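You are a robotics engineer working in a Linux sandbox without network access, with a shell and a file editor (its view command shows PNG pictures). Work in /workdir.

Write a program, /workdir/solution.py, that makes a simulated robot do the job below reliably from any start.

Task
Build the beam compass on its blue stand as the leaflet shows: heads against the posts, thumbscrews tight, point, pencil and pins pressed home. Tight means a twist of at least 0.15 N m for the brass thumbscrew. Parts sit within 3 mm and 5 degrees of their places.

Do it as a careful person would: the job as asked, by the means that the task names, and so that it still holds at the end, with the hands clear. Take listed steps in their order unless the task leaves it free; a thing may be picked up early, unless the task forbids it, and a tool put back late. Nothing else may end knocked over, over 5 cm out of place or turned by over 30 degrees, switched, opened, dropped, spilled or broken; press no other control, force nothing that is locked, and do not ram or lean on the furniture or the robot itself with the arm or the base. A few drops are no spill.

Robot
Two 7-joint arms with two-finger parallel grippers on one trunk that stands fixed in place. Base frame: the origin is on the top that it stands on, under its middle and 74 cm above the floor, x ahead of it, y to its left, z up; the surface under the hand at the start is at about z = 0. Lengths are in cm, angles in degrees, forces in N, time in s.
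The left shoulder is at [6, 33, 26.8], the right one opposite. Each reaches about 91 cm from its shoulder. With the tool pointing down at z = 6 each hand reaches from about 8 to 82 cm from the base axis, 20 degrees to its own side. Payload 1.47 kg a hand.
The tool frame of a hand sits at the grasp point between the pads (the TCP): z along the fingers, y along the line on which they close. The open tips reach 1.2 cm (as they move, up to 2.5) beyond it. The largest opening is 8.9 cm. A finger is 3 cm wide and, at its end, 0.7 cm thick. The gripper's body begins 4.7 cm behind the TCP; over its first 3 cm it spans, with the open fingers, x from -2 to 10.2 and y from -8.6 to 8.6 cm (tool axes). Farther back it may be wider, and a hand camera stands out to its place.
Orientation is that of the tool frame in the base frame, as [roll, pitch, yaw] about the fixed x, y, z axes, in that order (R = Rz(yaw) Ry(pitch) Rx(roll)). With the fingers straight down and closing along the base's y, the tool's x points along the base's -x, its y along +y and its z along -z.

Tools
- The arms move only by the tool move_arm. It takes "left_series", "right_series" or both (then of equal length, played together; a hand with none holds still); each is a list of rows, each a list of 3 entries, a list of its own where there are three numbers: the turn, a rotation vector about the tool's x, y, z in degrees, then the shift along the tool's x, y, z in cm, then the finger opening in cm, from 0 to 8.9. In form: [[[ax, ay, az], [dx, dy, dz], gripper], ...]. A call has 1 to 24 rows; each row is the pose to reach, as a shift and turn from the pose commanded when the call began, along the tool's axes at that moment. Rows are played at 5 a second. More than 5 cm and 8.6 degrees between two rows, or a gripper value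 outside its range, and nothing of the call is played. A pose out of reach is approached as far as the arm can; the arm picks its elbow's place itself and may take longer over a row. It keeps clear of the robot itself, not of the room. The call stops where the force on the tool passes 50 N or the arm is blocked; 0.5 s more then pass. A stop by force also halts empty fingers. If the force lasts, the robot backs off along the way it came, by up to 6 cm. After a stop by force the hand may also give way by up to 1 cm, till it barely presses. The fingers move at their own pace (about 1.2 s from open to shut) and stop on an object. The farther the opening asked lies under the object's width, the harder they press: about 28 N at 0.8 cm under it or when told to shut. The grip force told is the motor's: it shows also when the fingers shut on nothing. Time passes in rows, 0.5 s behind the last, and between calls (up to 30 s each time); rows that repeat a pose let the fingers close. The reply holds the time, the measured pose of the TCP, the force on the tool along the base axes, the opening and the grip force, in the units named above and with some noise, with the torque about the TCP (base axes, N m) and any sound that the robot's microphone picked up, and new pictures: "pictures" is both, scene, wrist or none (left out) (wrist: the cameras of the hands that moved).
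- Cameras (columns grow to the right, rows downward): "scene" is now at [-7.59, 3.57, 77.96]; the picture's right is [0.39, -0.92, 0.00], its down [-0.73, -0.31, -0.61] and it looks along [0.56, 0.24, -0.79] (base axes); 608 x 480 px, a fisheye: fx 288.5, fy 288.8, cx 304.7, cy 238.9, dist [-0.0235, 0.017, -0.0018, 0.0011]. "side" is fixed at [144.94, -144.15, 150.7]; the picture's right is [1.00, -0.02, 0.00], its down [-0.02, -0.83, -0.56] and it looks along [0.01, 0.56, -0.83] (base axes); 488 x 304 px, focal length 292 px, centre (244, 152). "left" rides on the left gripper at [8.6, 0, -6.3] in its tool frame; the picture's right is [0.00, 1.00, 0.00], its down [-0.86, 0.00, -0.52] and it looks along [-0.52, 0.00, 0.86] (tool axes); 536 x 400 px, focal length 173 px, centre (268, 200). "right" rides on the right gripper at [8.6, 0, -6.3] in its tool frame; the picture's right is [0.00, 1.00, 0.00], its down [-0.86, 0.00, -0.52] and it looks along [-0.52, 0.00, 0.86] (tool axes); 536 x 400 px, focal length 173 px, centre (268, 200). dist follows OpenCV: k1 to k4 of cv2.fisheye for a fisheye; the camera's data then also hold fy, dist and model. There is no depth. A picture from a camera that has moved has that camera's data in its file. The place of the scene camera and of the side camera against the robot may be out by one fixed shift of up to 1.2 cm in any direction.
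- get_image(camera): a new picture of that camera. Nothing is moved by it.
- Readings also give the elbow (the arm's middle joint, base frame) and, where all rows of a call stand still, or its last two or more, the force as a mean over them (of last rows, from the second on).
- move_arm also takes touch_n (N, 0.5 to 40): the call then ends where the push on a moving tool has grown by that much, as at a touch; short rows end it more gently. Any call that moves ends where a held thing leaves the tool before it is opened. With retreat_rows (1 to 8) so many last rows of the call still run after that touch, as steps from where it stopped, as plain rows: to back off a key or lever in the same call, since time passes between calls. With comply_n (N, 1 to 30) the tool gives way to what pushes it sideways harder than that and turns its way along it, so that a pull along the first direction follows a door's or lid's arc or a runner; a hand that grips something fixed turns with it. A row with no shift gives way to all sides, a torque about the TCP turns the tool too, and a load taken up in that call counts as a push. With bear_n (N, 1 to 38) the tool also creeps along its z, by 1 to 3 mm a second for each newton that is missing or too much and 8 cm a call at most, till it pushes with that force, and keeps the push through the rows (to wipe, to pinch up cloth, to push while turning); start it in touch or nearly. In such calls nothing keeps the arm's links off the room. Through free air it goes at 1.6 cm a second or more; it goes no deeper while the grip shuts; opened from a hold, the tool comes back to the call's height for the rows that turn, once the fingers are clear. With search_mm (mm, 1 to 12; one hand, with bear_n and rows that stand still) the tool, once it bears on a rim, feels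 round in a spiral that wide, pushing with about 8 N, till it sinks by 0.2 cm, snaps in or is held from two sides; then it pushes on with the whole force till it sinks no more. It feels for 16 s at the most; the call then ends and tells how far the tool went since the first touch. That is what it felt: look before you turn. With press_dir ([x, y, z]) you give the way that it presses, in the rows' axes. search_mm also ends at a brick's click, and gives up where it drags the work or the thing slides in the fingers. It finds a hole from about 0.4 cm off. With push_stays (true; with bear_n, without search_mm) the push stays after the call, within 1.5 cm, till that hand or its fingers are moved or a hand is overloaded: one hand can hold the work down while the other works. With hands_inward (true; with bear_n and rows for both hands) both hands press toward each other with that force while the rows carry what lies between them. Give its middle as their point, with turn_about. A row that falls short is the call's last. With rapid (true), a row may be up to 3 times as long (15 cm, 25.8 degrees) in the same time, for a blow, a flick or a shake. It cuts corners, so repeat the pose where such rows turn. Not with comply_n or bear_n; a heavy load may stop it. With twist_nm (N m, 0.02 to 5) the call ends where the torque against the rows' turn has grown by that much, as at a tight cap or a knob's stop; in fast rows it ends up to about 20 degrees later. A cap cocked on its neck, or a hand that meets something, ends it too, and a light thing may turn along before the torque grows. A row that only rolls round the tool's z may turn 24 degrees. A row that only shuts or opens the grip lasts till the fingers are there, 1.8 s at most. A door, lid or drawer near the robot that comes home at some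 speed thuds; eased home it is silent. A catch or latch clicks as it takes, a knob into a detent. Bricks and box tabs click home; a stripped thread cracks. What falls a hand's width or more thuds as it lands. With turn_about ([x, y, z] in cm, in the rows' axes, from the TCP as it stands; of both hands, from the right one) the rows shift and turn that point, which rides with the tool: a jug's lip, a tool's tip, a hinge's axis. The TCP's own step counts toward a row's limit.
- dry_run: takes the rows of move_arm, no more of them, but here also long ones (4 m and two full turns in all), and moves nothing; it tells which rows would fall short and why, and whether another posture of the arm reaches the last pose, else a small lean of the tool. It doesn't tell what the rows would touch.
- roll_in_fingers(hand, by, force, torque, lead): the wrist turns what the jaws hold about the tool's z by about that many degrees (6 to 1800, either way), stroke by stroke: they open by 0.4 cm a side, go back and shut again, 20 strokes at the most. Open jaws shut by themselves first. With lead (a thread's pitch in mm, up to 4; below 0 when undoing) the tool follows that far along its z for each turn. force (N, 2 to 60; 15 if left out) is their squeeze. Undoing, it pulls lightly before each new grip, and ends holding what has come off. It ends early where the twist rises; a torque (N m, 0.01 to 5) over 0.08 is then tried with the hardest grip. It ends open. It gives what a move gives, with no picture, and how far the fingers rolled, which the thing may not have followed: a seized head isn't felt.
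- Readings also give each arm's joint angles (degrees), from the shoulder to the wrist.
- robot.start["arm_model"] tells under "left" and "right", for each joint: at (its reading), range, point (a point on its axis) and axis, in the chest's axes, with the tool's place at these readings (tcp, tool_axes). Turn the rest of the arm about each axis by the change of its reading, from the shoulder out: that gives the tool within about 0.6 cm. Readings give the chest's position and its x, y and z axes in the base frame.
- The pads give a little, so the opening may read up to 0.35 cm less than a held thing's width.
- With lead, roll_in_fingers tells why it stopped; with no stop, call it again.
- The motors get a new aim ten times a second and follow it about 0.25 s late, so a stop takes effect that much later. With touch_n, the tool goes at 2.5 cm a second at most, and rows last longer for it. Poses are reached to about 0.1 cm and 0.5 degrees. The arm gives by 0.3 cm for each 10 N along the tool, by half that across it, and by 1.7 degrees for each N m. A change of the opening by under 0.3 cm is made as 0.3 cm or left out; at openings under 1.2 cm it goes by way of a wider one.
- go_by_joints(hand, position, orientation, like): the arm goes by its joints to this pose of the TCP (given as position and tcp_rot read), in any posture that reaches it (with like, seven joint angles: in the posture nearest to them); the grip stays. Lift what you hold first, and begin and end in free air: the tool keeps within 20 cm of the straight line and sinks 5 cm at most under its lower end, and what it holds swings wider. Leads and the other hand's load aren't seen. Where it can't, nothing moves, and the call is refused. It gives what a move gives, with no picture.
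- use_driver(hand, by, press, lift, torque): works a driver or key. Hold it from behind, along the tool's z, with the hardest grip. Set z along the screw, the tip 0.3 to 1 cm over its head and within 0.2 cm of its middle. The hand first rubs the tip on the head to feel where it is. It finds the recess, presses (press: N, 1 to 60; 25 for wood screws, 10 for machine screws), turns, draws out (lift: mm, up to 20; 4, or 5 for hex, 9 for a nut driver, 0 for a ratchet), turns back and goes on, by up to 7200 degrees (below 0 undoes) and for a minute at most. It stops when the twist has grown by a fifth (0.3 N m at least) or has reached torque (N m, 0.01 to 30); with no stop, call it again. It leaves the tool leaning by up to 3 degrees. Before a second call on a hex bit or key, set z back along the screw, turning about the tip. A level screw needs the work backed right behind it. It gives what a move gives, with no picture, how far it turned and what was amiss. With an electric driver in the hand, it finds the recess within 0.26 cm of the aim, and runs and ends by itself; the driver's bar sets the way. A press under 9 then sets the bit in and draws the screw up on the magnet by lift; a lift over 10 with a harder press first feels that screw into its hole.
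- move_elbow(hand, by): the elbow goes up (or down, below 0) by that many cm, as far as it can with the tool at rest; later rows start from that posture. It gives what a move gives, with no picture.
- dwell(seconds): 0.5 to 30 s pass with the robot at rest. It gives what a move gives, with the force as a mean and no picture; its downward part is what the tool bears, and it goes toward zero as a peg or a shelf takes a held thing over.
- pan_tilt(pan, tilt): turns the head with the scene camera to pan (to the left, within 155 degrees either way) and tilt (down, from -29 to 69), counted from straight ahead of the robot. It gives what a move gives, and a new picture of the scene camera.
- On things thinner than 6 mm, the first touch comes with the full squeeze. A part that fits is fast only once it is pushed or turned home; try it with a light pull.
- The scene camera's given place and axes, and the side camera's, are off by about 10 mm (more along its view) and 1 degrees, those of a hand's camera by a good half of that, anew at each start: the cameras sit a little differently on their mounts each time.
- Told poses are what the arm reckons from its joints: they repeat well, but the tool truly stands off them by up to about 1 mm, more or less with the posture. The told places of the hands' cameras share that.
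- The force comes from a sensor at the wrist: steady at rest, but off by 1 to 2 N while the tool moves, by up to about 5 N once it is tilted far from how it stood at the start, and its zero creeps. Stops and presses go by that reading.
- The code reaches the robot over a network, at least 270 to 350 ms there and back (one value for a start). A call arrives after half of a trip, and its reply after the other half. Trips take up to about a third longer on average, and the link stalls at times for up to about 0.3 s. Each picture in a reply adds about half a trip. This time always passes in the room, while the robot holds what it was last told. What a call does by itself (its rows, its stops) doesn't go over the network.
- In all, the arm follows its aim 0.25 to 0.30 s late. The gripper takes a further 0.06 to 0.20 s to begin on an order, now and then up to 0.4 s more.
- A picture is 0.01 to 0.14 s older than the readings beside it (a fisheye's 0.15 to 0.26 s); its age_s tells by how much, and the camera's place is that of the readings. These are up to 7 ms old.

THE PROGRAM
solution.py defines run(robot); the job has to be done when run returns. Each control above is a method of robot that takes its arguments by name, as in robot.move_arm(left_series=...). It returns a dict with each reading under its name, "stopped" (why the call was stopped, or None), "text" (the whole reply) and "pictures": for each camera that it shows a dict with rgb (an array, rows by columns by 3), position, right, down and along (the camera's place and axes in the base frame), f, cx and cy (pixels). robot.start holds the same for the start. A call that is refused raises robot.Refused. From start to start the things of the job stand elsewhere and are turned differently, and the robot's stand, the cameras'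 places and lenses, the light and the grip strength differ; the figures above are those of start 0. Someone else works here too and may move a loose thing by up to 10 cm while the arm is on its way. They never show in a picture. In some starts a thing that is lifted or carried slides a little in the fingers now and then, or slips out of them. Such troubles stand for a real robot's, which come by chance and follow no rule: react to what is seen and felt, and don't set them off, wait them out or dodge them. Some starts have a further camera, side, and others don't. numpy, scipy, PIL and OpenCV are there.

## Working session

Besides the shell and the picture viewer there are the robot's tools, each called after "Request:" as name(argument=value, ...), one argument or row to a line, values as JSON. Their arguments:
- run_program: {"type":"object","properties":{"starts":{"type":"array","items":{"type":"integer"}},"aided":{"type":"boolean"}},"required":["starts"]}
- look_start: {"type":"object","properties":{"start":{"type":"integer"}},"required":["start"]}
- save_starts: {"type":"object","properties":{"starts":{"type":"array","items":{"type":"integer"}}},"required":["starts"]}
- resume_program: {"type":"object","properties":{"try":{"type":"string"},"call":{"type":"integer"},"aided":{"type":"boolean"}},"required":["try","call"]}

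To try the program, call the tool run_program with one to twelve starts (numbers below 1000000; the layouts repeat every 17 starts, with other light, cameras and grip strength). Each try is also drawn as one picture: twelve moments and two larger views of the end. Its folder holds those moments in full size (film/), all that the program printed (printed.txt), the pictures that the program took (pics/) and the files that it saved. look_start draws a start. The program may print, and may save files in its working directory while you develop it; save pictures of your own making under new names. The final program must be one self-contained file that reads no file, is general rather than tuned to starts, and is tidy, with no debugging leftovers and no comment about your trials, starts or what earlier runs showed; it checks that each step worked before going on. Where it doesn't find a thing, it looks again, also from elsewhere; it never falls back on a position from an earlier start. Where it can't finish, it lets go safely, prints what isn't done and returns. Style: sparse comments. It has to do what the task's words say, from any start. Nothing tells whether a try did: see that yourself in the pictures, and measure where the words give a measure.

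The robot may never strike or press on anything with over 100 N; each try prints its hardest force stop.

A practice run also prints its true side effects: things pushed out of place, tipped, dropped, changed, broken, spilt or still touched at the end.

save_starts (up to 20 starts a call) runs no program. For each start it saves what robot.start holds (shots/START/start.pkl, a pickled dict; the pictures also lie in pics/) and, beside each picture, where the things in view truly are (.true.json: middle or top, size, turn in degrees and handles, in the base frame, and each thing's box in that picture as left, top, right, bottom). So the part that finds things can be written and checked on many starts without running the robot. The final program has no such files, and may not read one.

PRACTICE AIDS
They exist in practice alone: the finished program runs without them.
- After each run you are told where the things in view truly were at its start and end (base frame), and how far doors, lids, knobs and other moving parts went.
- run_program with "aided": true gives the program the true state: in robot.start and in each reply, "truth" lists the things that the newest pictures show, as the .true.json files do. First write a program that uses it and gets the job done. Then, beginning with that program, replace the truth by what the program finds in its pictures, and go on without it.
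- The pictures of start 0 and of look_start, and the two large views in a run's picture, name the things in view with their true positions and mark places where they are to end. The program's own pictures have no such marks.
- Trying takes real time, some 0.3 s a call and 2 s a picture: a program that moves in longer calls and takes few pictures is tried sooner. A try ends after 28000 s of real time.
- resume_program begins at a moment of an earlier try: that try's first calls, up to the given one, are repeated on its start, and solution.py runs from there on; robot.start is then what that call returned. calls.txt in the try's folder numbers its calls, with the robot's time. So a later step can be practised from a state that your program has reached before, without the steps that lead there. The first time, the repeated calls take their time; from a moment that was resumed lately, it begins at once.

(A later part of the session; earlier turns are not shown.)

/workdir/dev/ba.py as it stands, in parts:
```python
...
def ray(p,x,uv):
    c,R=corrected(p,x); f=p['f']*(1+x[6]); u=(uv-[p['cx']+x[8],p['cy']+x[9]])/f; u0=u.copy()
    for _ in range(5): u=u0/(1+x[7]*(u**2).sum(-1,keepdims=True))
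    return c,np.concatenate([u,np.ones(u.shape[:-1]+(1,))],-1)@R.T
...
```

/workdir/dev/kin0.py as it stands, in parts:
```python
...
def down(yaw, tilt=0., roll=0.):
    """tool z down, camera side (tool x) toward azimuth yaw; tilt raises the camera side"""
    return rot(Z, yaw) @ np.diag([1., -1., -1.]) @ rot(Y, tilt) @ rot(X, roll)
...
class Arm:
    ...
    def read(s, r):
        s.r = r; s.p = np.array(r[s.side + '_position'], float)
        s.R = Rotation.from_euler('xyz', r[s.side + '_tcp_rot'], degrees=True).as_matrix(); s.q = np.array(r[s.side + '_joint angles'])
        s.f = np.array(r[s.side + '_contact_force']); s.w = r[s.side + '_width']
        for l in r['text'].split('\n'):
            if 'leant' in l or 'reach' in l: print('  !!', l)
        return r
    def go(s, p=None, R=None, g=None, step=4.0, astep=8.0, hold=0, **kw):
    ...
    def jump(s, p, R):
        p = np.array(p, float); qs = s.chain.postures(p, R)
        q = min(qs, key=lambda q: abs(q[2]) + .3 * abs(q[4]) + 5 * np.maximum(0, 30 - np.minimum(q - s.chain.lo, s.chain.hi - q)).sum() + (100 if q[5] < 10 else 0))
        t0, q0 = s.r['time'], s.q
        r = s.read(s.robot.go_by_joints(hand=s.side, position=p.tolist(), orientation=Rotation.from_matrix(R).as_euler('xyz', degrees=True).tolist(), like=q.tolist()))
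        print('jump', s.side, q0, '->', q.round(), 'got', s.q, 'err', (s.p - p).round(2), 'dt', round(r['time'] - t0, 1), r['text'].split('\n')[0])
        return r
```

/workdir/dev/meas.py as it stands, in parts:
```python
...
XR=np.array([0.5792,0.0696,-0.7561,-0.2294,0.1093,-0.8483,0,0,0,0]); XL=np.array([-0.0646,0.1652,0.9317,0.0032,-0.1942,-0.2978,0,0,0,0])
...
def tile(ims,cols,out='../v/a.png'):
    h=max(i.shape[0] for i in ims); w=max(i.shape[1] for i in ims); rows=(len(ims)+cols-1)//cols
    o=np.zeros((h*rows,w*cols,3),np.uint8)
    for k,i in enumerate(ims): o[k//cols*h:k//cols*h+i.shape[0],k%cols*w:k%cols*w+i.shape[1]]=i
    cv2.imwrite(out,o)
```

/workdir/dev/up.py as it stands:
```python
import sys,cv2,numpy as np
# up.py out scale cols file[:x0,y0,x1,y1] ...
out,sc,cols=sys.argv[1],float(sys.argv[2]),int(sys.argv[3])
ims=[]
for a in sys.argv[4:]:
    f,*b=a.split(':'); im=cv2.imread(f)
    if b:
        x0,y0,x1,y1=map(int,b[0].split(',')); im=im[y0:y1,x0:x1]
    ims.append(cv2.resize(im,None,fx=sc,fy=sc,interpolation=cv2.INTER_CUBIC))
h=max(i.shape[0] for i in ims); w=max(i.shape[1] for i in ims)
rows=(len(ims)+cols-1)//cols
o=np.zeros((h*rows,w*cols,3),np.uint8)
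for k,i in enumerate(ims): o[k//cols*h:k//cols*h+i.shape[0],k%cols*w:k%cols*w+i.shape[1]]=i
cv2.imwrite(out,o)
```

```bash
cd /workdir; cat runs/005_start2/printed.txt | cut -c1-250 | grep -v "^chest\|^head pan"
```

```text
jump left [-11.9 -12.5  -9.3 117.4  -2.   74.9 159.6] -> [ -3. -17.   0. 123.  -0.  74.  -3.] got [ -1.3 -17.2  -1.3 122.6  -0.4  74.6  -2.6] err [-0.03 -0.04  0.01] dt 4.1 time: 4.1
time: 4.1
left_position: [44.97, 34.96, 30.01]
left_tcp_rot: [-180.0, 0.0, -0.2]
left_contact_force: [0.2, 0.2, 0.0]
left_moment: [-0.02, 0.03, 0.0]
left_width: 8.88
left_gripper_force: 0.0
left_joint angles: [-1.3, -17.2, -1.3, 122.6, -0.4, 74.6, -2.6]
left_elbow: [2.41, 32.98, 56.31]
right_position: [39.04, 2.75, 36.71]
right_tcp_rot: [180.0, 0.0, 180.0]
right_contact_force: [-0.1, 0.0, 0.1]
right_moment: [0.01, -0.01, 0.0]
right_width: 8.88
right_gripper_force: 0.0
right_joint angles: [42.9, 2.3, 4.5, 91.4, -0.2, 86.3, -132.6]
right_elbow: [10.42, -28.29, 55.88]
jump right [  42.9    2.3    4.5   91.4   -0.2   86.3 -132.6] -> [  4. -17.   0. 123.   0.  74.   4.] got [  6.4 -17.1  -1.6 122.5  -0.6  74.5   5.1] err [0.01 0.   0.03] dt 7.9 time: 7.9
0 fingers [ 41.93 -20.    18.02] [ 11.9  -2.4   5.4 126.    5.   70.6  15.1] 8.88 [ 0.1 -0.1 -0.1]
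1 fingers [ 41.93 -20.    18.02] [ 11.9  -2.4   5.4 126.    5.   70.6  15.1] 6.0 [ 0.  -0.2 -0.2]
2 fingers [ 41.93 -20.    18.01] [ 11.9  -2.4   5.4 126.    5.   70.6  15.1] 3.0 [-0.1 -0.1 -0.1]
3 fingers [ 41.93 -20.    18.01] [ 11.9  -2.4   5.4 126.    5.   70.6  15.1] 1.2 [-0.2  0.  -0.2]
4 fingers [ 41.93 -20.    18.01] [ 11.9  -2.4   5.4 126.    5.   70.6  15.1] 0.0 [-0.1 -0.1 -0.1]
5 yaw [ 42.02 -19.98  17.95] [ 16.1 -13.1   3.7 139.1   0.9  54.1 -41. ] 0.0 [ 0.  -0.4 -0.2]
6 yaw [ 42.   -19.98  18.04] [ 22.4 -13.1  -2.5 138.9  -0.6  54.4 -99.8] 0.0 [0.  0.  0.2]
7 yaw [ 42.03 -20.    17.99] [  9.4 -13.6  10.  139.3   3.2  53.8  17.3] 0.0 [ 0.1 -0.2  0. ]
8 yaw [ 42.   -20.05  17.97] [  2.5 -13.8  16.6 139.2   5.   54.1  75.7] 0.0 [-0.2 -0.3 -0.3]
9 yaw [ 42.05 -19.99  18.  ] [ -4.7 -14.3  23.7 138.9   6.8  54.5 134.5] 0.0 [-0.1 -0.4  0.1]
10 yaw [ 41.91 -19.99  18.01] [  9.4 -13.8  10.2 139.6   2.9  53.7  17.6] 0.0 [0.2 0.  0. ]
  stopped stopped in row 11 (right hand): the force on the tool changed by as much as was asked; the commanded pose now lies on the row's line, as far along as the tool got
touch 0 0.0 [30.94 -2.96  3.37] [-0.1 -0.1  0.5]
time: 53.4
left_position: [44.97, 34.98, 30.01]
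left_tcp_rot: [-180.0, 0.0, -0.1]
left_contact_force: [0.2, 0.1, 0.2]
left_moment: [-0.01, 0.02, -0.01]
left_width: 8.88
left_gripper_force: 0.1
left_joint angles: [-1.4, -17.2, -1.3, 122.6, -0.4, 74.6, -2.6]
left_elbow: [2.41, 32.99, 56.28]
right_position: [30.94, -2.96, 3.37]
right_tcp_rot: [-179.5, -0.1, 0.4]
right_contact_force: [-0.1, -0.1, 0.5]
right_moment: [0.0, -0.01, 0.01]
right_width: 0.0
right_gripper_force: 22.8
right_joint angles: [20.8, 8.6, 28.2, 145.9, -8.4, 26.3, 55.8]
right_elbow: [13.5, -27.49, 55.11]
right joints allow a turn about the tool's z of: [120.0, -270.0]
stopped in row 11 (right hand): the force on the tool changed by as much as was asked; the commanded pose now lies on the row's line, as far along as the tool got
  stopped stopped in row 10 (right hand): the force on the tool changed by as much as was asked; the commanded pose now lies on the row's line, as far along as the tool got
touch 1.2 1.2 [31.03 -3.06  3.42] [-0.2 -0.4  0.9]
  stopped stopped in row 10 (right hand): the force on the tool changed by as much as was asked; the commanded pose now lies on the row's line, as far along as the tool got
touch 2.4 2.4 [31.02 -2.98  3.45] [-0.1 -0.5  0.2]
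  stopped stopped in row 10 (right hand): the force on the tool changed by as much as was asked; the commanded pose now lies on the row's line, as far along as the tool got
touch 3.5 3.48 [31.01 -3.    3.39] [-0.3 -0.3  0.6]
11 fingers [41.97 30.02 17.96] [  1.4  -5.5   2.6 129.5   1.4  71.1   3.4] 8.88 [ 0.5 -0.3  0.3]
12 fingers [41.98 30.02 17.96] [  1.4  -5.5   2.6 129.5   1.4  71.    3.4] 6.0 [ 0.5 -0.4  0.3]
13 fingers [41.98 30.02 17.96] [  1.4  -5.5   2.6 129.5   1.4  71.    3.4] 3.0 [ 0.5 -0.4  0.1]
14 fingers [41.97 30.02 17.95] [  1.4  -5.5   2.6 129.5   1.4  71.    3.4] 1.2 [ 0.5 -0.5  0.1]
15 fingers [41.97 30.02 17.95] [  1.4  -5.5   2.6 129.5   1.4  71.    3.4] 0.0 [ 0.5 -0.5  0.3]
16 yaw [42.04 30.01 18.11] [ -3.8 -17.7   8.2 142.9   3.   54.7  62.5] 0.0 [0.  0.1 0. ]
17 yaw [42.01 29.97 17.92] [-12.1 -18.1  16.2 143.1   6.4  54.6 119.2] 0.0 [0.  0.1 0.1]
18 yaw [41.99 30.04 17.97] [  4.1 -17.6   0.7 143.3  -0.1  54.3   5.2] 0.0 [0.  0.  0.1]
19 yaw [42.05 29.96 18.05] [ 12.4 -17.8  -7.4 143.2  -2.7  54.4 -53.4] 0.0 [ 0.2 -0.1 -0.1]
20 yaw [41.97 30.   18.  ] [  20.6  -18.4  -15.3  143.3   -5.8   54.4 -110.2] 0.0 [ 0.1 -0.1  0.2]
21 yaw [41.97 30.04 17.95] [  3.8 -17.4   0.8 143.    0.4  54.6   4.1] 0.0 [ 0.2 -0.1  0.1]
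  stopped stopped in row 11 (left hand): the force on the tool changed by as much as was asked; the commanded pose now lies on the row's line, as far along as the tool got
touch 0 0.0 [31.   13.04  3.36] [-0.1  0.3  0.5]
time: 120.0
left_position: [31.0, 13.04, 3.36]
left_tcp_rot: [179.7, -0.2, 0.1]
left_contact_force: [-0.1, 0.3, 0.5]
left_moment: [-0.02, 0.0, -0.01]
left_width: 0.0
left_gripper_force: 23.1
left_joint angles: [14.4, -3.6, 25.1, 159.9, 4.3, 23.1, 35.6]
left_elbow: [8.2, 30.08, 56.31]
right_position: [45.11, -32.0, 27.94]
right_tcp_rot: [180.0, 0.0, -0.1]
right_contact_force: [-0.1, -0.6, -0.1]
right_moment: [0.09, -0.02, 0.0]
right_width: 3.48
right_gripper_force: 0.0
right_joint angles: [4.3, -16.7, -2.5, 125.6, -0.8, 71.1, 2.3]
right_elbow: [2.61, -33.5, 56.4]
left joints allow a turn about the tool's z of: [210.0, -140.0]
stopped in row 11 (left hand): the force on the tool changed by as much as was asked; the commanded pose now lies on the row's line, as far along as the tool got
  stopped stopped in row 10 (left hand): the force on the tool changed by as much as was asked; the commanded pose now lies on the row's line, as far along as the tool got
touch 1.2 1.2 [31.01 13.01  3.45] [ 0.  -0.1  0.4]
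  stopped stopped in row 10 (left hand): the force on the tool changed by as much as was asked; the commanded pose now lies on the row's line, as far along as the tool got
touch 2.4 2.4 [31.04 12.95  3.47] [-0.1  0.1  0.6]
  stopped stopped in row 10 (left hand): the force on the tool changed by as much as was asked; the commanded pose now lies on the row's line, as far along as the tool got
touch 3.5 3.48 [30.96 13.    3.4 ] [0.1 0.  0.6]
jump right [  4.3 -16.7  -2.6 125.5  -0.7  71.2   2.3] -> [ 35.   1.   0. 117.   0.  62.  35.] got [ 27.7   1.4   6.9 116.6  -0.2  62.   34.8] err [ 0.08 -0.12  0.11] dt 67.7 time: 141.6
jump left [  3.7 -16.8  -2.1 125.7  -0.5  71.1   1.9] -> [   3.   -7.    0.  137.   68.   69. -126.] got [   8.8   -6.9   -5.3  137.4   67.8   68.  -125.5] err [-0.02 -0.06  0.  ] dt 6.2 time: 145.3
22 hand [44.98 11.98 23.98] [   8.8   -6.9   -5.3  137.5   67.8   68.  -125.4] 3.48 [ 1.5 -0.3  1.1]
23 hand [44.98 11.98 23.98] [   8.8   -6.9   -5.3  137.5   67.8   68.  -125.4] 3.48 [ 1.5 -0.2  1.1]
24 hand [44.98 11.98 23.98] [   8.8   -6.9   -5.3  137.5   67.8   68.  -125.4] 3.48 [ 1.3 -0.3  1.1]
25 hand [44.98 11.98 23.98] [   8.8   -6.9   -5.3  137.5   67.8   68.  -125.4] 3.48 [ 1.4 -0.1  1.1]
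jump left [   8.8   -6.9   -5.3  137.5   67.8   68.  -125.4] -> [ -3. -17.   0. 126.  -0.  71.  -3.] got [ -4.4 -16.8   1.2 125.6   0.4  71.3  -3.1] err [ 0.01  0.04 -0.03] dt 3.7 time: 166.8
jump right [ 27.9   2.7   4.8 123.9  -0.4  53.4 122.9] -> [  -6.   22.    0.  122.   60.  110. -150.] got [  -7.9   22.3    2.3  122.1   59.2  109.3 -149.7] err [-0.01 -0.01  0.03] dt 11.4 time: 173.2
26 hor [ 38.99 -14.    22.03] [  -7.9   22.3    2.3  122.1   59.2  109.3 -149.7] 0.0 [-0.2 -0.4 -0.7]
27 hor [ 39.97 -13.01  12.97] [  -6.8   36.7    3.4  117.1   58.1  102.9 -156.6] 0.0 [ 0.  -0.5 -0.5]
```

```bash
cd /workdir; mkdir -p d3; python3 - <<'E'
import pickle,cv2
log=pickle.load(open('runs/005_start2/log.pkl','rb'))
for i,r in enumerate(log):
    cv2.imwrite(f'd3/{i}.png',r['pictures'][r['side']]['rgb'][...,::-1])
cv2.imwrite('d3/s.png',log[-1]['pictures']['scene']['rgb'][...,::-1])
E
python3 dev/up.py v/a.png 1.2 3 d3/22.png d3/23.png d3/24.png d3/25.png d3/0.png d3/2.png d3/4.png d3/27.png d3/s.png:40,40,576,440
```

```text
(no output)
```

View /workdir/v/a.png

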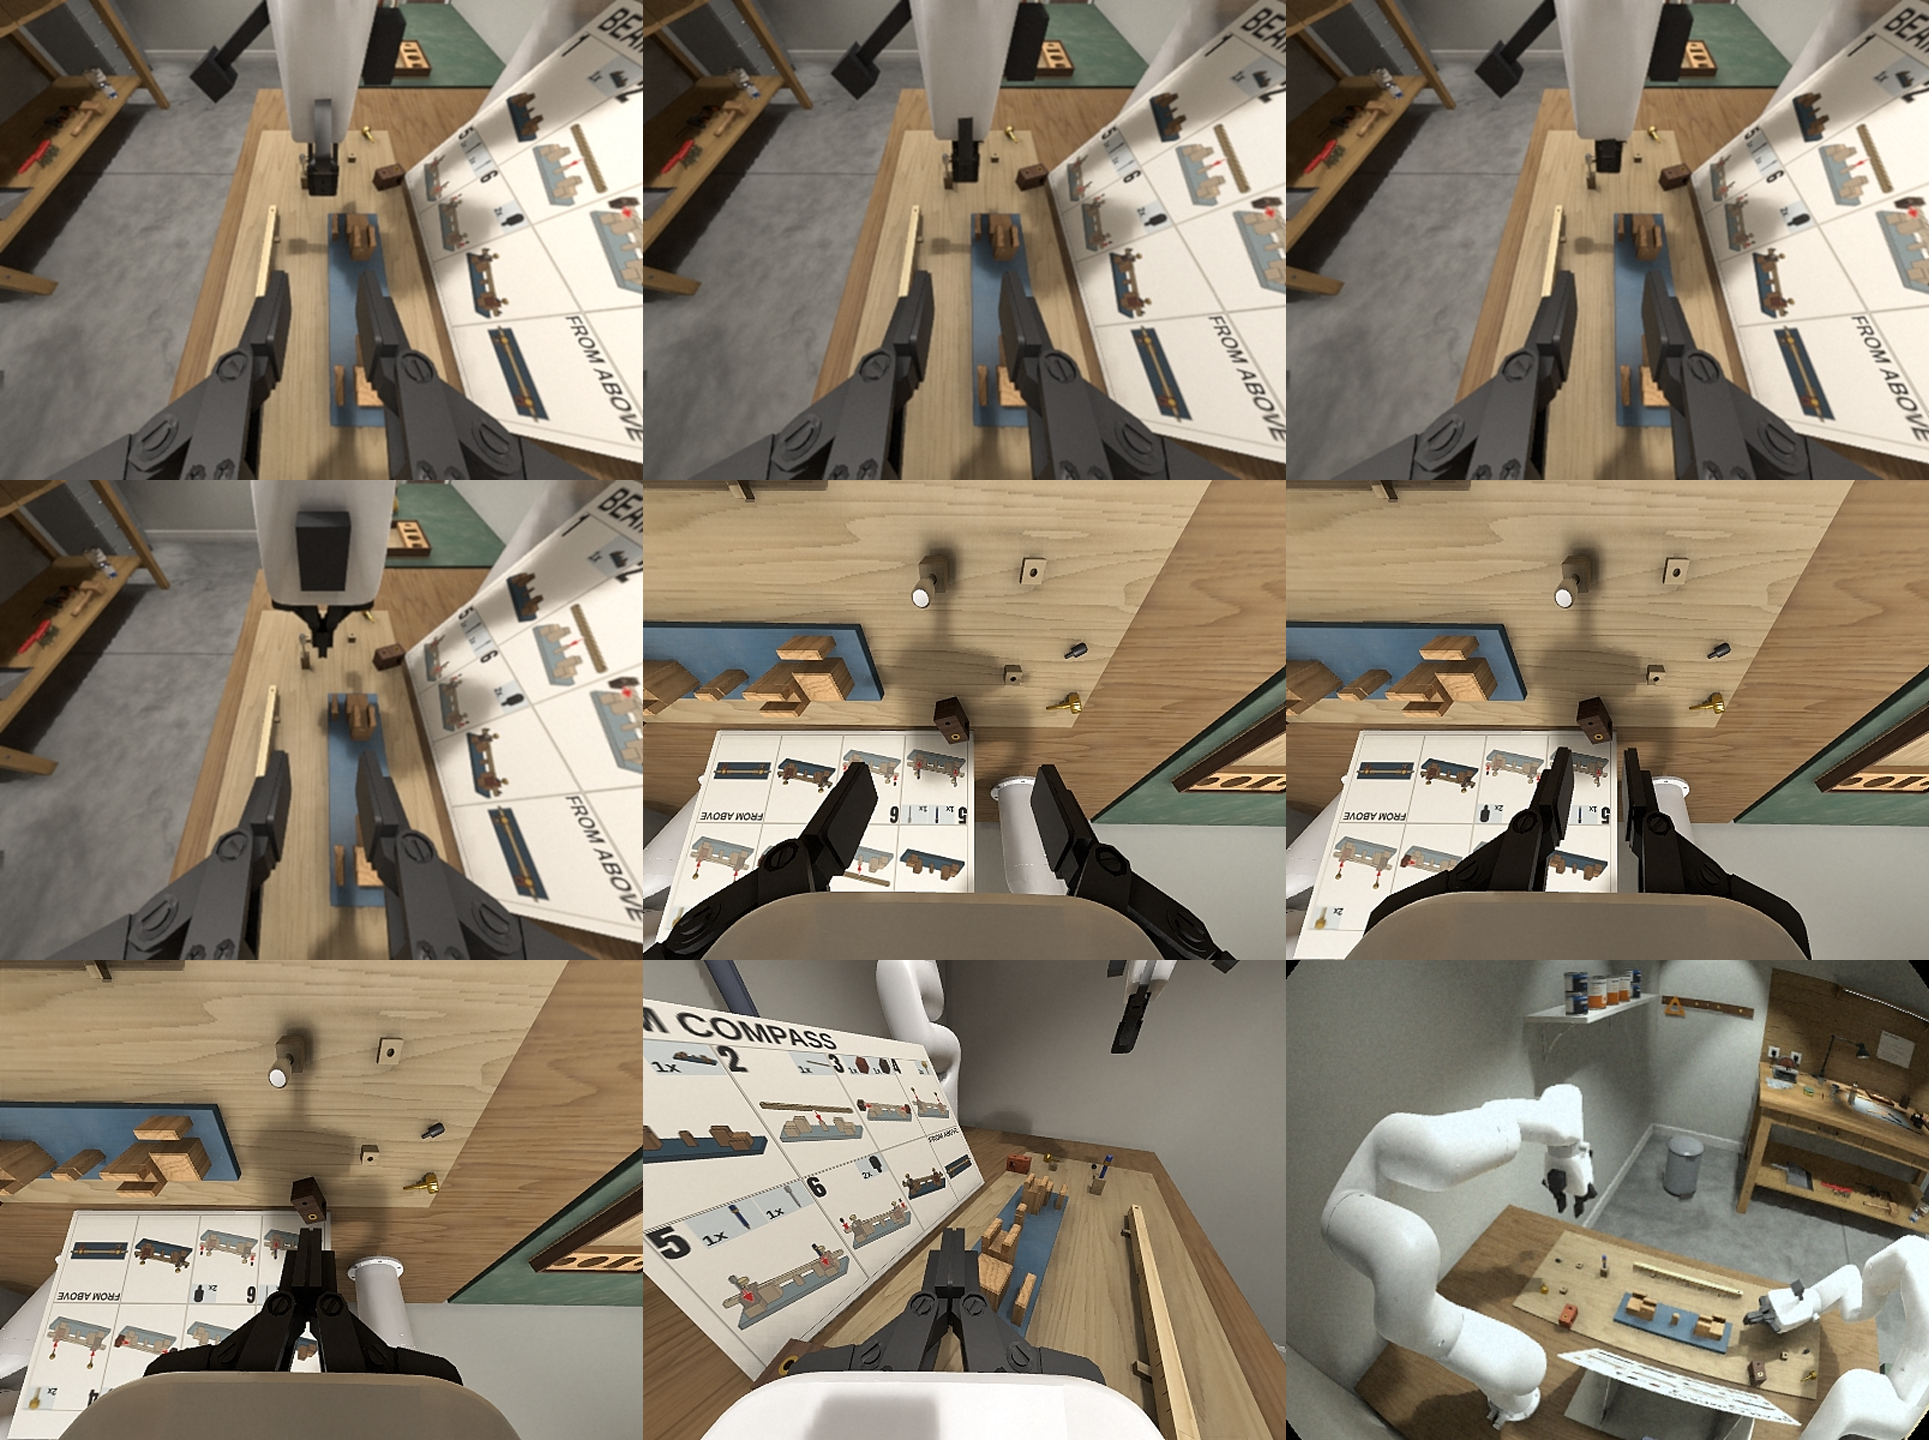

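```bash
cd /workdir; ls runs/005_start2/film; python3 dev/up.py v/a.png 1.3 4 $(for f in runs/005_start2/film/*; do echo $f:130,130,500,480; done); python3 -c "
import cv2;print(cv2.imread('runs/005_start2/film/00_0s.png').shape)"
```

```text
00_0s.png
01_15s.png
02_34s.png
03_47s.png
04_68s.png
05_79s.png
06_97s.png
07_111s.png
08_132s.png
09_149s.png
10_174s.png
11_177s.png
(400, 640, 3)
```

View /workdir/v/a.png

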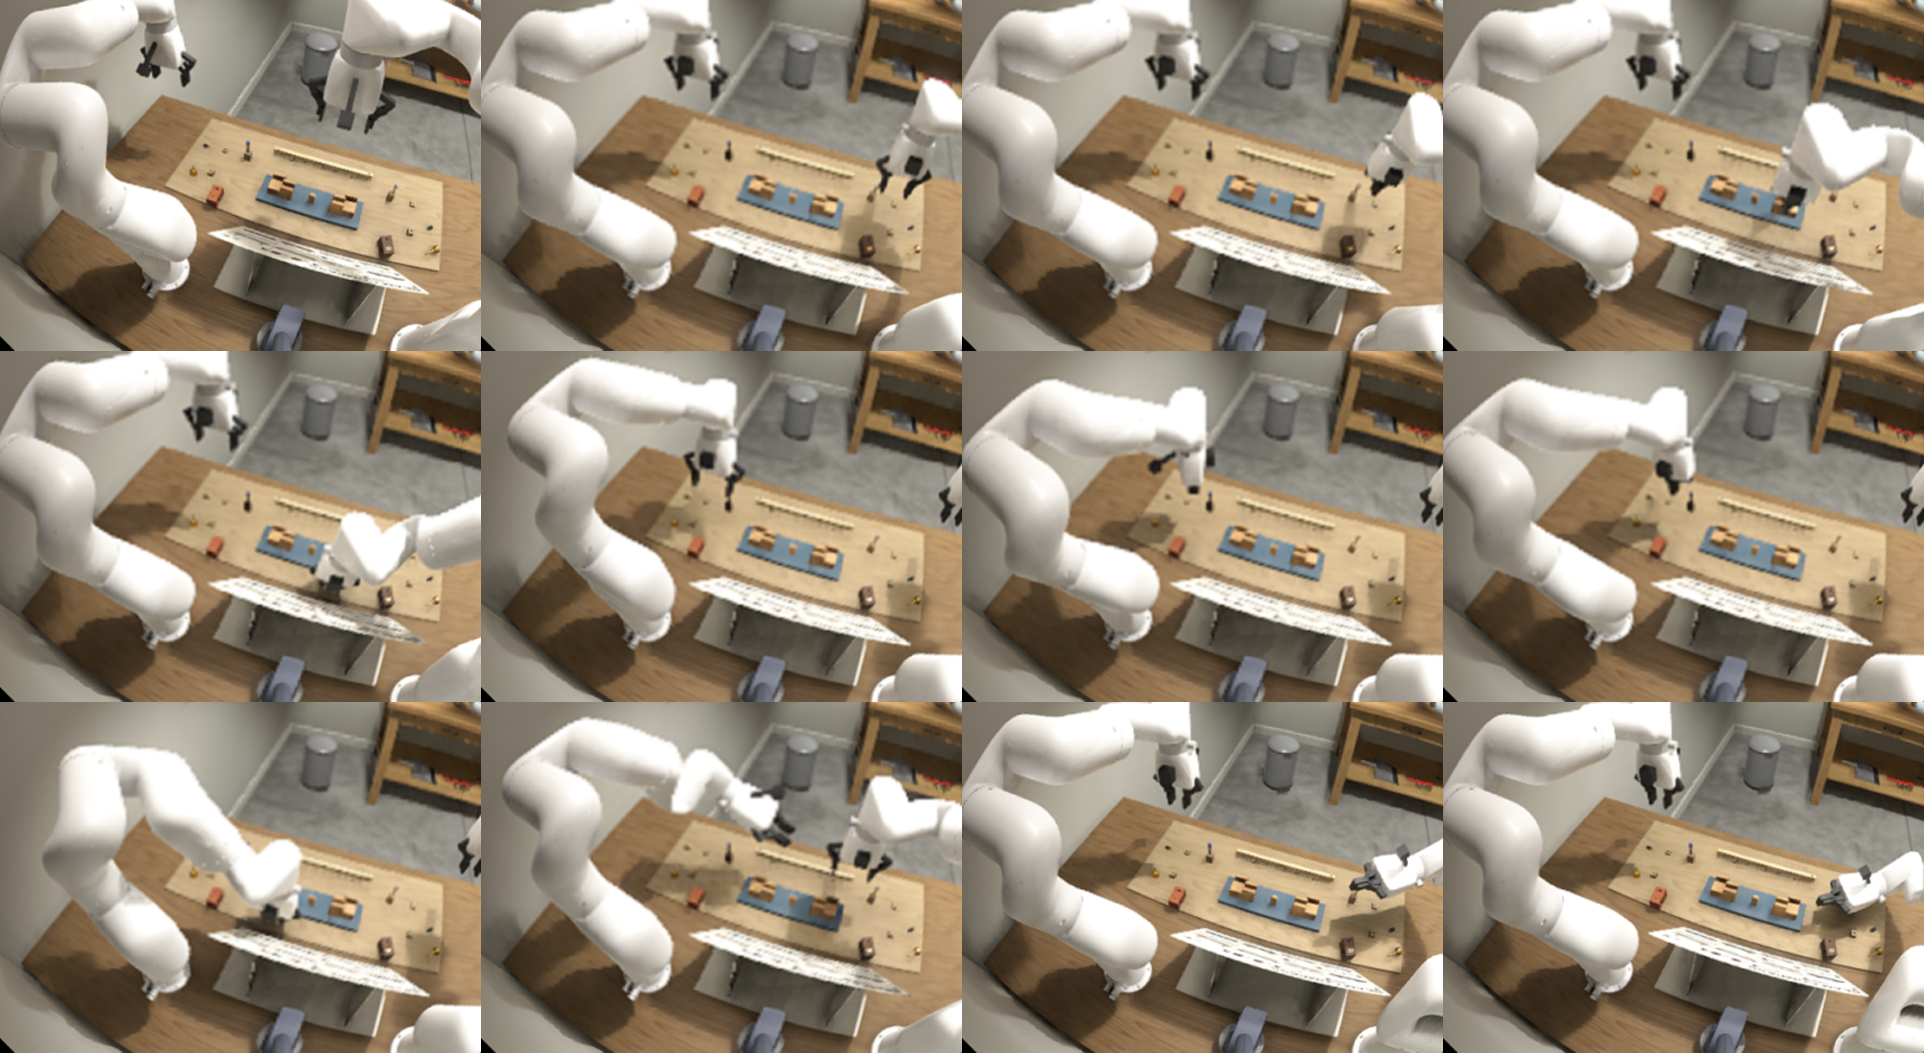

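```bash
cd /workdir; python3 - <<'E'
import cv2,glob,numpy as np
fs=sorted(glob.glob('runs/005_start2/film/*'))
a=cv2.imread(fs[0],0).astype(np.float32)
for f in fs:
    b=cv2.imread(f,0).astype(np.float32)
    out=[]
    for (x0,y0,x1,y1) in [(288,322,320,365),(395,360,440,392)]:
        w=np.eye(2,3,dtype=np.float32)
        try: _,w=cv2.findTransformECC(a[y0:y1,x0:x1],b[y0:y1,x0:x1],w,cv2.MOTION_TRANSLATION)
        except Exception as e: pass
        out.append(w[:,2].round(2))
    print(f,out)
E
cat runs/005_start2/calls.txt | tr '\n' ';'
```

```text
runs/005_start2/film/00_0s.png [array([0., 0.], dtype=float32), array([ 0., -0.], dtype=float32)]
runs/005_start2/film/01_15s.png [array([0.51, 0.59], dtype=float32), array([ 0.11, -0.23], dtype=float32)]
runs/005_start2/film/02_34s.png [array([0.46, 0.61], dtype=float32), array([-0.63,  1.23], dtype=float32)]
runs/005_start2/film/03_47s.png [array([0.48, 0.58], dtype=float32), array([0.13, 0.03], dtype=float32)]
runs/005_start2/film/04_68s.png [array([0.53, 0.59], dtype=float32), array([ 0.2 , -0.23], dtype=float32)]
runs/005_start2/film/05_79s.png [array([0.45, 0.76], dtype=float32), array([-0.23,  0.32], dtype=float32)]
runs/005_start2/film/06_97s.png [array([0.48, 0.75], dtype=float32), array([-0.24,  0.31], dtype=float32)]
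runs/005_start2/film/07_111s.png [array([0.47, 0.63], dtype=float32), array([-0.25,  0.44], dtype=float32)]
runs/005_start2/film/08_132s.png [array([0.44, 0.44], dtype=float32), array([-0.23,  0.4 ], dtype=float32)]
runs/005_start2/film/09_149s.png [array([0.48, 0.67], dtype=float32), array([ 0.11, -0.13], dtype=float32)]
runs/005_start2/film/10_174s.png [array([0.32, 0.39], dtype=float32), array([-0.04,  0.06], dtype=float32)]
runs/005_start2/film/11_177s.png [array([-1.43, -0.68], dtype=float32), array([-1.87,  0.53], dtype=float32)]
1 4.1 s go_by_joints;2 7.9 s go_by_joints;3 9.6 s move_arm;4 11.8 s move_arm;5 14.9 s move_arm;6 18.0 s move_arm;7 20.8 s move_arm;8 23.6 s move_arm;9 26.5 s move_arm;10 29.3 s move_arm;11 33.8 s move_arm;12 36.6 s move_arm;13 39.5 s move_arm;14 43.8 s move_arm;15 46.6 s move_arm;16 48.2 s move_arm;17 50.4 s move_arm;18 53.4 s move_arm;19 55.4 s move_arm;20 58.2 s move_arm;21 60.3 s move_arm;22 63.2 s move_arm;23 65.3 s move_arm;24 68.2 s move_arm;25 71.0 s move_arm;26 73.9 s move_arm;27 76.3 s move_arm;28 79.4 s move_arm;29 82.4 s move_arm;30 85.5 s move_arm;31 88.4 s move_arm;32 91.2 s move_arm;33 94.0 s move_arm;34 96.9 s move_arm;35 101.1 s move_arm;36 103.9 s move_arm;37 106.7 s move_arm;38 110.9 s move_arm;39 113.1 s move_arm;40 114.8 s move_arm;41 116.9 s move_arm;42 120.0 s move_arm;43 122.2 s move_arm;44 125.0 s move_arm;45 127.1 s move_arm;46 129.9 s move_arm;47 132.0 s move_arm;48 134.8 s move_arm;49 136.7 s move_arm;50 139.1 s move_arm;51 141.6 s go_by_joints;52 145.3 s go_by_joints;53 148.5 s move_arm;54 149.8 s move_arm;55 152.2 s move_arm;56 153.4 s move_arm;57 155.9 s move_arm;58 157.2 s move_arm;59 161.8 s move_arm;60 163.1 s move_arm;61 166.8 s go_by_joints;62 173.2 s go_by_joints;63 174.5 s move_arm;64 176.6 s move_arm;
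```

```bash
cd /workdir/dev; python3 - <<'E'
from meas import *
np.set_printoptions(suppress=True,precision=2,linewidth=200)
l1=pickle.load(open('../runs/003_start2/log.pkl','rb'))
ims=[]
for k in (4,5,6,7):
    im=cv2.resize(l1[k]['pictures']['right']['rgb'][:300,:,::-1],None,fx=1.8,fy=1.8,interpolation=cv2.INTER_CUBIC); ims.append(im)
tile(ims,2)
E
```

```text
(no output)
```

View /workdir/v/a.png

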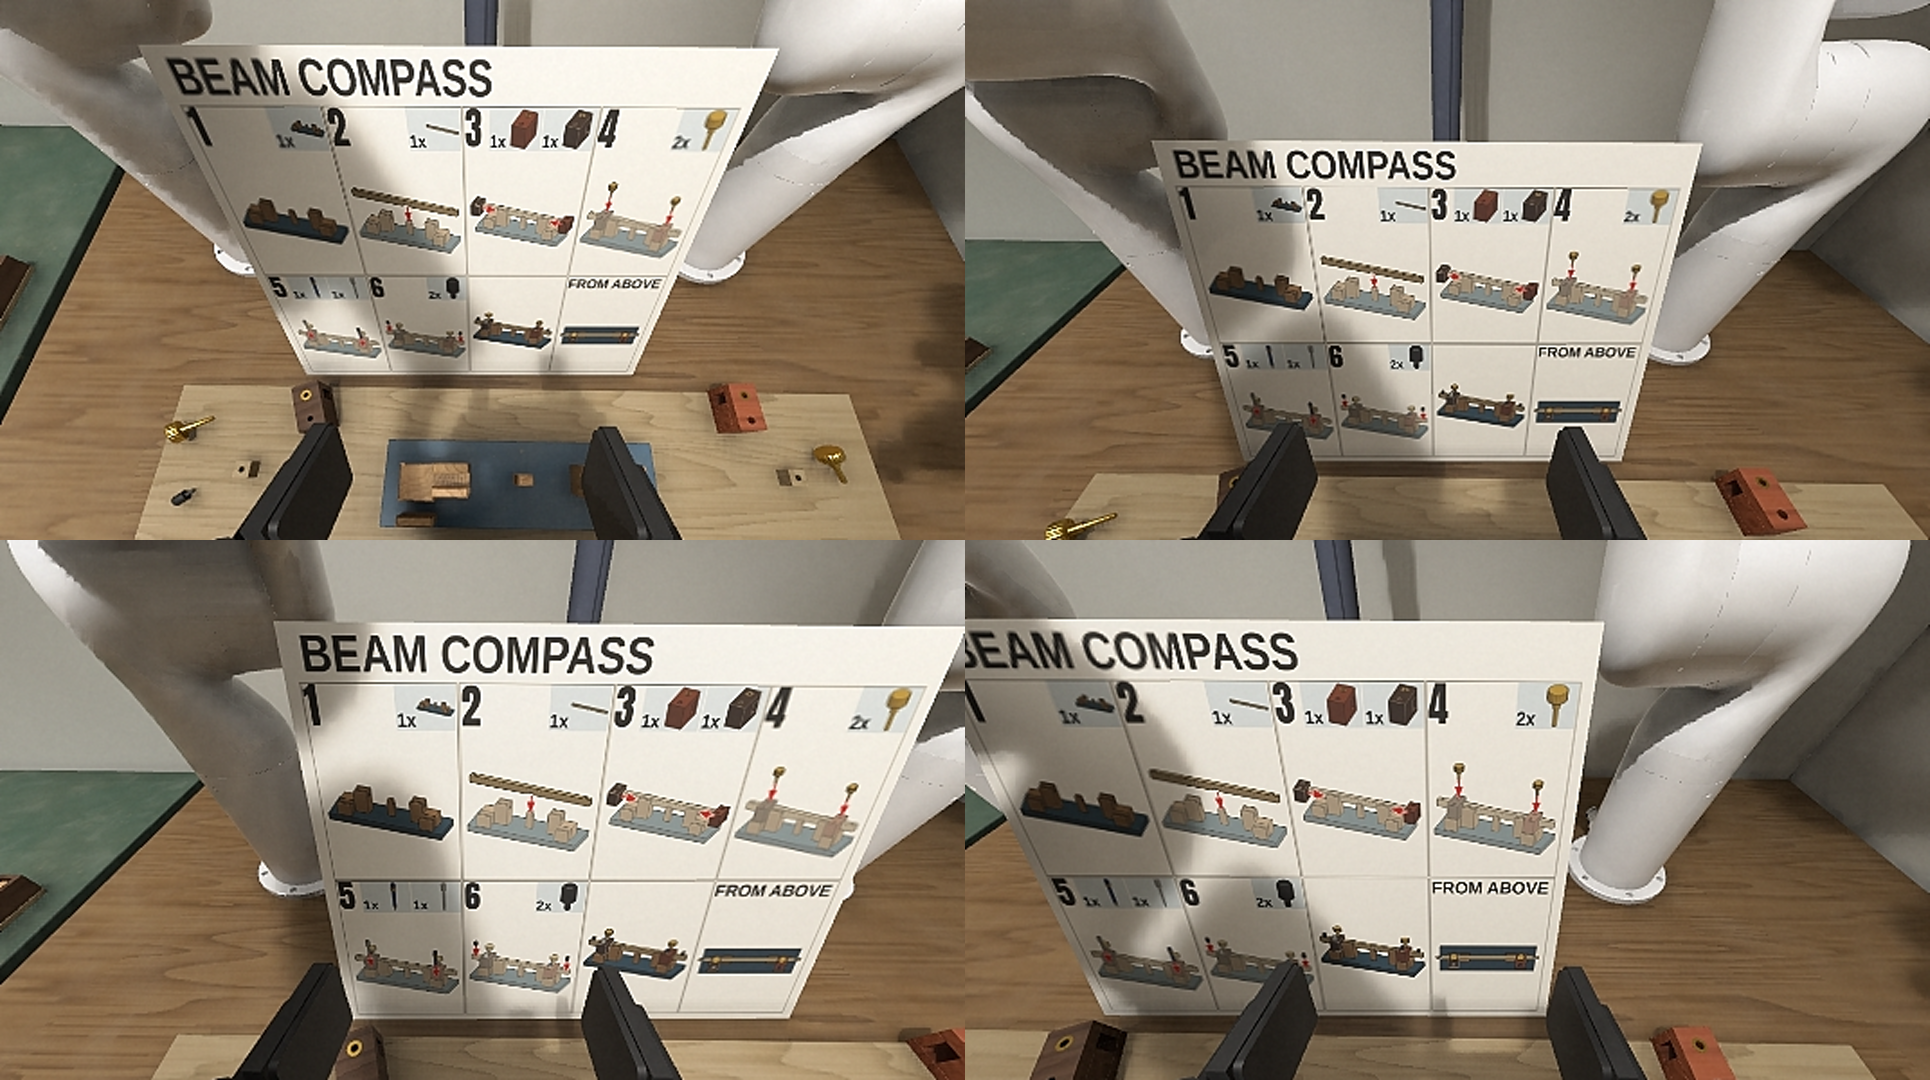

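```bash
cd /workdir/dev; python3 - <<'E'
from meas import *
np.set_printoptions(suppress=True,precision=2,linewidth=200)
l1=pickle.load(open('../runs/003_start2/log.pkl','rb'))
def tri(obs):
    A=np.zeros((3,3));b=np.zeros(3)
    for k,(u,v) in obs:
        c,d=ray(l1[k]['pictures']['right'],XR,(np.array([u%965,v%540])+.5)/1.8-.5); d/=np.linalg.norm(d); M=np.eye(3)-np.outer(d,d);A+=M;b+=M@c
    return np.linalg.solve(A,b)
print(tri([(4,(139,45)),(5,(1152,141)),(6,(274,621))]))
print(tri([(4,(779,48)),(5,(1702,143)),(7,(1604,622))]))
print(tri([(4,(305,374)),(5,(1244,460)),(6,(353,1019)),(7,(1103,1015))]))
print(tri([(4,(633,374)),(5,(1623,460)),(6,(790,1018)),(7,(1547,1016))]))
E
cat > ex4.py <<'E'
def run(robot):
    np.set_printoptions(suppress=True, precision=2, linewidth=200)
    log = []
    L, R = Arm(robot, 'left'), Arm(robot, 'right')
    L.jump([45, 35, 30], down(0)); R.jump([45, -30, 30], down(0))
    robot.pan_tilt(pan=-60, tilt=50)
    def keep(r): log.append(r); print(len(log) - 1, R.q, L.q)
    L.jump([42, 5, 35], down(-135, 60))
    for p in ([40, -33, 30], [50, -45, 30], [45,-60,30], [20,-70,30]):
        R.jump(p, down(0 if p[0] > 30 else -60)); r = L.go(hold=1, pictures='both'); R.read(r); keep(r)
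    R.jump([40, -33, 30], down(0))
    L.jump([30, 0, 45], down(-120, 60)); r = L.go(hold=1, pictures='both'); R.read(r); keep(r)
    L.jump([50, -5, 30], down(-135, 70)); r = L.go(hold=1, pictures='both'); R.read(r); keep(r)
    pickle.dump(log, open('log.pkl', 'wb'))
E
cat kin0.py ex4.py > ../solution.py
```

```text
[ 12.09 -21.9   26.57]
[11.4  19.96 26.61]
[ 27.14 -21.44   1.19]
[26.38 20.36  0.7 ]
```

Request:
run_program(
  starts=[2],
  aided=true,
)

```text
start 2: the program ran to its end; ended at 36 s after 17 calls; force stops 0; side effects: none; picture: runs/006_start2/film.png
truly, at the start (base frame, cm): compass beam middle [54.0, 5.0, 2.7], turned 90.0 degrees; dark sliding head middle [31.6, -18.9, 2.7], turned 110.0 degrees; red sliding head middle [31.0, 30.6, 2.7], turned 92.0 degrees; brass thumbscrew middle [33.7, -33.5, 1.7], turned 166.0 degrees; steel centre point middle [48.5, -18.0, 4.9], turned 90.0 degrees; black stop pin middle [41.4, -32.3, 1.5], turned -144.0 degrees; brass thumbscrew middle [37.3, 41.5, 1.7], turned 75.0 degrees; blue pencil stub middle [48.6, 28.0, 4.9], turned 90.0 degrees; black stop pin middle [47.6, 42.3, 1.5], turned -176.0 degrees; compass stand middle [39.5, 5.0, 4.6], turned 90.0 degrees; compass leaflet middle [17.0, -1.1, 13.3], turned 91.0 degrees; compass board middle [44.5, 5.0, 2.2], turned 90.0 degrees
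truly, at the end (base frame, cm): compass beam middle [54.0, 5.0, 2.7], turned 90.0 degrees; dark sliding head middle [31.6, -18.9, 2.7], turned 110.0 degrees; red sliding head middle [31.0, 30.6, 2.7], turned 92.0 degrees; brass thumbscrew middle [33.7, -33.5, 1.7], turned 166.0 degrees; steel centre point middle [48.5, -18.0, 4.9], turned 90.0 degrees; black stop pin middle [41.4, -32.3, 1.5], turned -144.0 degrees; brass thumbscrew middle [37.3, 41.5, 1.7], turned 75.0 degrees; blue pencil stub middle [48.6, 28.0, 4.9], turned 90.0 degrees; black stop pin middle [47.6, 42.3, 1.5], turned -176.0 degrees; compass stand middle [39.5, 5.0, 4.6], turned 90.0 degrees; compass board middle [44.5, 5.0, 2.2], turned 90.0 degrees; compass leaflet middle [17.7, -0.1, 13.3], turned 92.0 degrees
9 N
  !! the head leant on something, up to 9 N
0 [ -0.2 -27.3   0.  131.1   0.1  76.2   0. ] [  10.4   12.     2.2   96.2   49.   106.3 -123.1]
  !! the head leant on something, up to 16 N
jump right [ -0.2 -27.3   0.  131.1   0.1  76.2   0. ] -> [-15.  -5.   0. 110.   0.  74. -15.] got [-13.4  -4.4  -1.9 109.9   0.1  74.6 -15.3] err [ 0.   -0.03 -0.02] dt 1.8 time: 18.2
  !! the head leant on something, up to 10 N
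  !! the head leant on something, up to 10 N
1 [-13.4  -4.5  -1.9 110.1   0.   74.4 -15.2] [  10.4   12.     2.2   96.2   49.   106.3 -123.1]
  !! the head leant on something, up to 10 N
jump right [-13.4  -4.5  -1.9 110.1   0.   74.4 -15.2] -> [-35.  -1.   0. 106.   0.  75. -35.] got [-22.3  -1.  -12.5 106.2   0.1  74.8 -34.7] err [-0.06  0.02 -0.02] dt 1.8 time: 21.2
  !! the head leant on something, up to 11 N
  !! the head leant on something, up to 11 N
2 [-22.2  -1.1 -12.5 106.3  -0.1  74.8 -34.5] [  10.4   12.     2.3   96.2   49.   106.3 -123.1]
  !! the head leant on something, up to 11 N
jump right [-22.2  -1.1 -12.5 106.3  -0.1  74.8 -34.5] -> [-69. -16.   0. 122.   0.  74.  -9.] got [-70.  -16.1   0.5 121.6   0.4  74.7  -9.5] err [ 0.    0.04 -0.04] dt 2.3 time: 24.9
  !! the head leant on something, up to 10 N
  !! the head leant on something, up to 10 N
3 [-70.  -16.    0.6 121.6   0.3  74.7  -9.5] [  10.4   12.     2.3   96.2   49.   106.3 -123.1]
  !! the head leant on something, up to 10 N
jump right [-70.  -16.    0.6 121.6   0.3  74.7  -9.5] -> [ -0. -27.   0. 131.   0.  76.   0.] got [ -0.3 -27.3   0.3 131.    0.   76.3   0.1] err [-0.03 -0.01 -0.05] dt 2.8 time: 28.9
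  !! the head leant on something, up to 11 N
jump left [  10.4   12.     2.3   96.2   49.   106.3 -123.1] -> [  22.  -20.    0.  118.   59.   92. -101.] got [  22.3  -19.8    0.1  118.5   59.1   92.  -101.1] err [-0.05 -0.03 -0.04] dt 4.6 time: 30.7
  !! the head leant on something, up to 11 N
  !! the head leant on something, up to 11 N
4 [ -0.4 -27.2   0.1 131.    0.2  76.2   0. ] [  22.4  -19.9    0.   118.4   59.1   92.2 -101. ]
  !! the head leant on something, up to 19 N
jump left [  22.4  -19.9    0.   118.4   59.1   92.2 -101. ] -> [  18.   40.    0.   70.   61.  107. -119.] got [  17.6   39.5    0.7   70.    60.7  106.5 -118.3] err [-0.03 -0.1   0.13] dt 2.7 time: 34.7
  !! the head leant on something, up to 10 N
  !! the head leant on something, up to 10 N
5 [ -0.4 -27.2   0.1 131.    0.2  76.2   0. ] [  17.7   39.4    0.6   70.1   60.7  106.3 -118.3]
```

```bash
cd /workdir; head -12 runs/006_start2/printed.txt; mkdir -p d4; python3 - <<'E'
import pickle,cv2
log=pickle.load(open('runs/006_start2/log.pkl','rb'))
for i,r in enumerate(log):
    cv2.imwrite(f'd4/{i}.png',r['pictures']['left']['rgb'][...,::-1]); cv2.imwrite(f'd4/s{i}.png',r['pictures']['scene']['rgb'][...,::-1])
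print(log[0]['text'])
E
python3 dev/up.py v/a.png 1.1 3 d4/[0-5].png d4/s[0-3].png
```

```text
jump left [-11.9 -12.5  -9.3 117.4  -2.   74.9 159.6] -> [ -3. -17.   0. 123.  -0.  74.  -3.] got [ -1.3 -17.2  -1.3 122.6  -0.4  74.6  -2.6] err [-0.03 -0.04  0.01] dt 4.1 time: 4.1
jump right [  42.9    2.3    4.5   91.4   -0.2   86.3 -132.6] -> [  4. -17.   0. 123.   0.  74.   4.] got [  6.4 -17.2  -1.9 122.6  -0.4  74.4   5. ] err [-0.03  0.    0.02] dt 7.8 time: 7.8
  !! the head leant on something, up to 11 N
jump left [ -1.3 -17.2  -1.3 122.6  -0.4  74.6  -2.6] -> [  12.   12.    0.   96.   50.  107. -123.] got [  10.4   12.     2.3   96.1   48.9  106.3 -123.1] err [0.04 0.05 0.  ] dt 9.7 time: 13.8
  !! the head leant on something, up to 9 N
jump right [  6.4 -17.2  -1.9 122.6  -0.4  74.4   5. ] -> [ -0. -27.   0. 131.   0.  76.   0.] got [ -0.1 -27.3   0.  131.    0.2  76.2  -0.1] err [ 0.   -0.01  0.  ] dt 7.3 time: 15.1
  !! the head leant on something, up to 9 N
  !! the head leant on something, up to 9 N
0 [ -0.2 -27.3   0.  131.1   0.1  76.2   0. ] [  10.4   12.     2.2   96.2   49.   106.3 -123.1]
  !! the head leant on something, up to 16 N
jump right [ -0.2 -27.3   0.  131.1   0.1  76.2   0. ] -> [-15.  -5.   0. 110.   0.  74. -15.] got [-13.4  -4.4  -1.9 109.9   0.1  74.6 -15.3] err [ 0.   -0.03 -0.02] dt 1.8 time: 18.2
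  !! the head leant on something, up to 10 N
time: 16.4
left_position: [42.02, 5.05, 35.01]
left_tcp_rot: [179.8, -59.7, -134.8]
left_contact_force: [2.4, -1.1, 1.3]
left_mean force: [2.48, -1.07, 1.29]
left_moment: [0.2, 0.07, -0.32]
left_width: 8.88
left_gripper_force: 0.1
left_joint angles: [10.4, 12.0, 2.2, 96.2, 49.0, 106.3, -123.1]
left_elbow: [16.98, 30.79, 54.39]
right_position: [39.95, -33.03, 29.96]
right_tcp_rot: [-179.9, 0.0, -0.1]
right_contact_force: [0.1, -0.2, 0.1]
right_mean force: [0.15, -0.04, 0.09]
right_moment: [0.04, 0.02, 0.01]
right_width: 8.88
right_gripper_force: 0.0
right_joint angles: [-0.2, -27.3, 0.0, 131.1, 0.1, 76.2, 0.0]
right_elbow: [-2.78, -32.99, 55.2]
left joints allow a turn about the tool's z of: [50.0, -300.0]
the head leant on something, up to 9 N
chest position: [0.01, 0.0, 26.82]
chest axes: [[1.0, 0.0, -0.0002], [0.0, 1.0, 0.0], [0.0002, 0.0, 1.0]]
head pan, tilt: [-59.6, 49.8]
```

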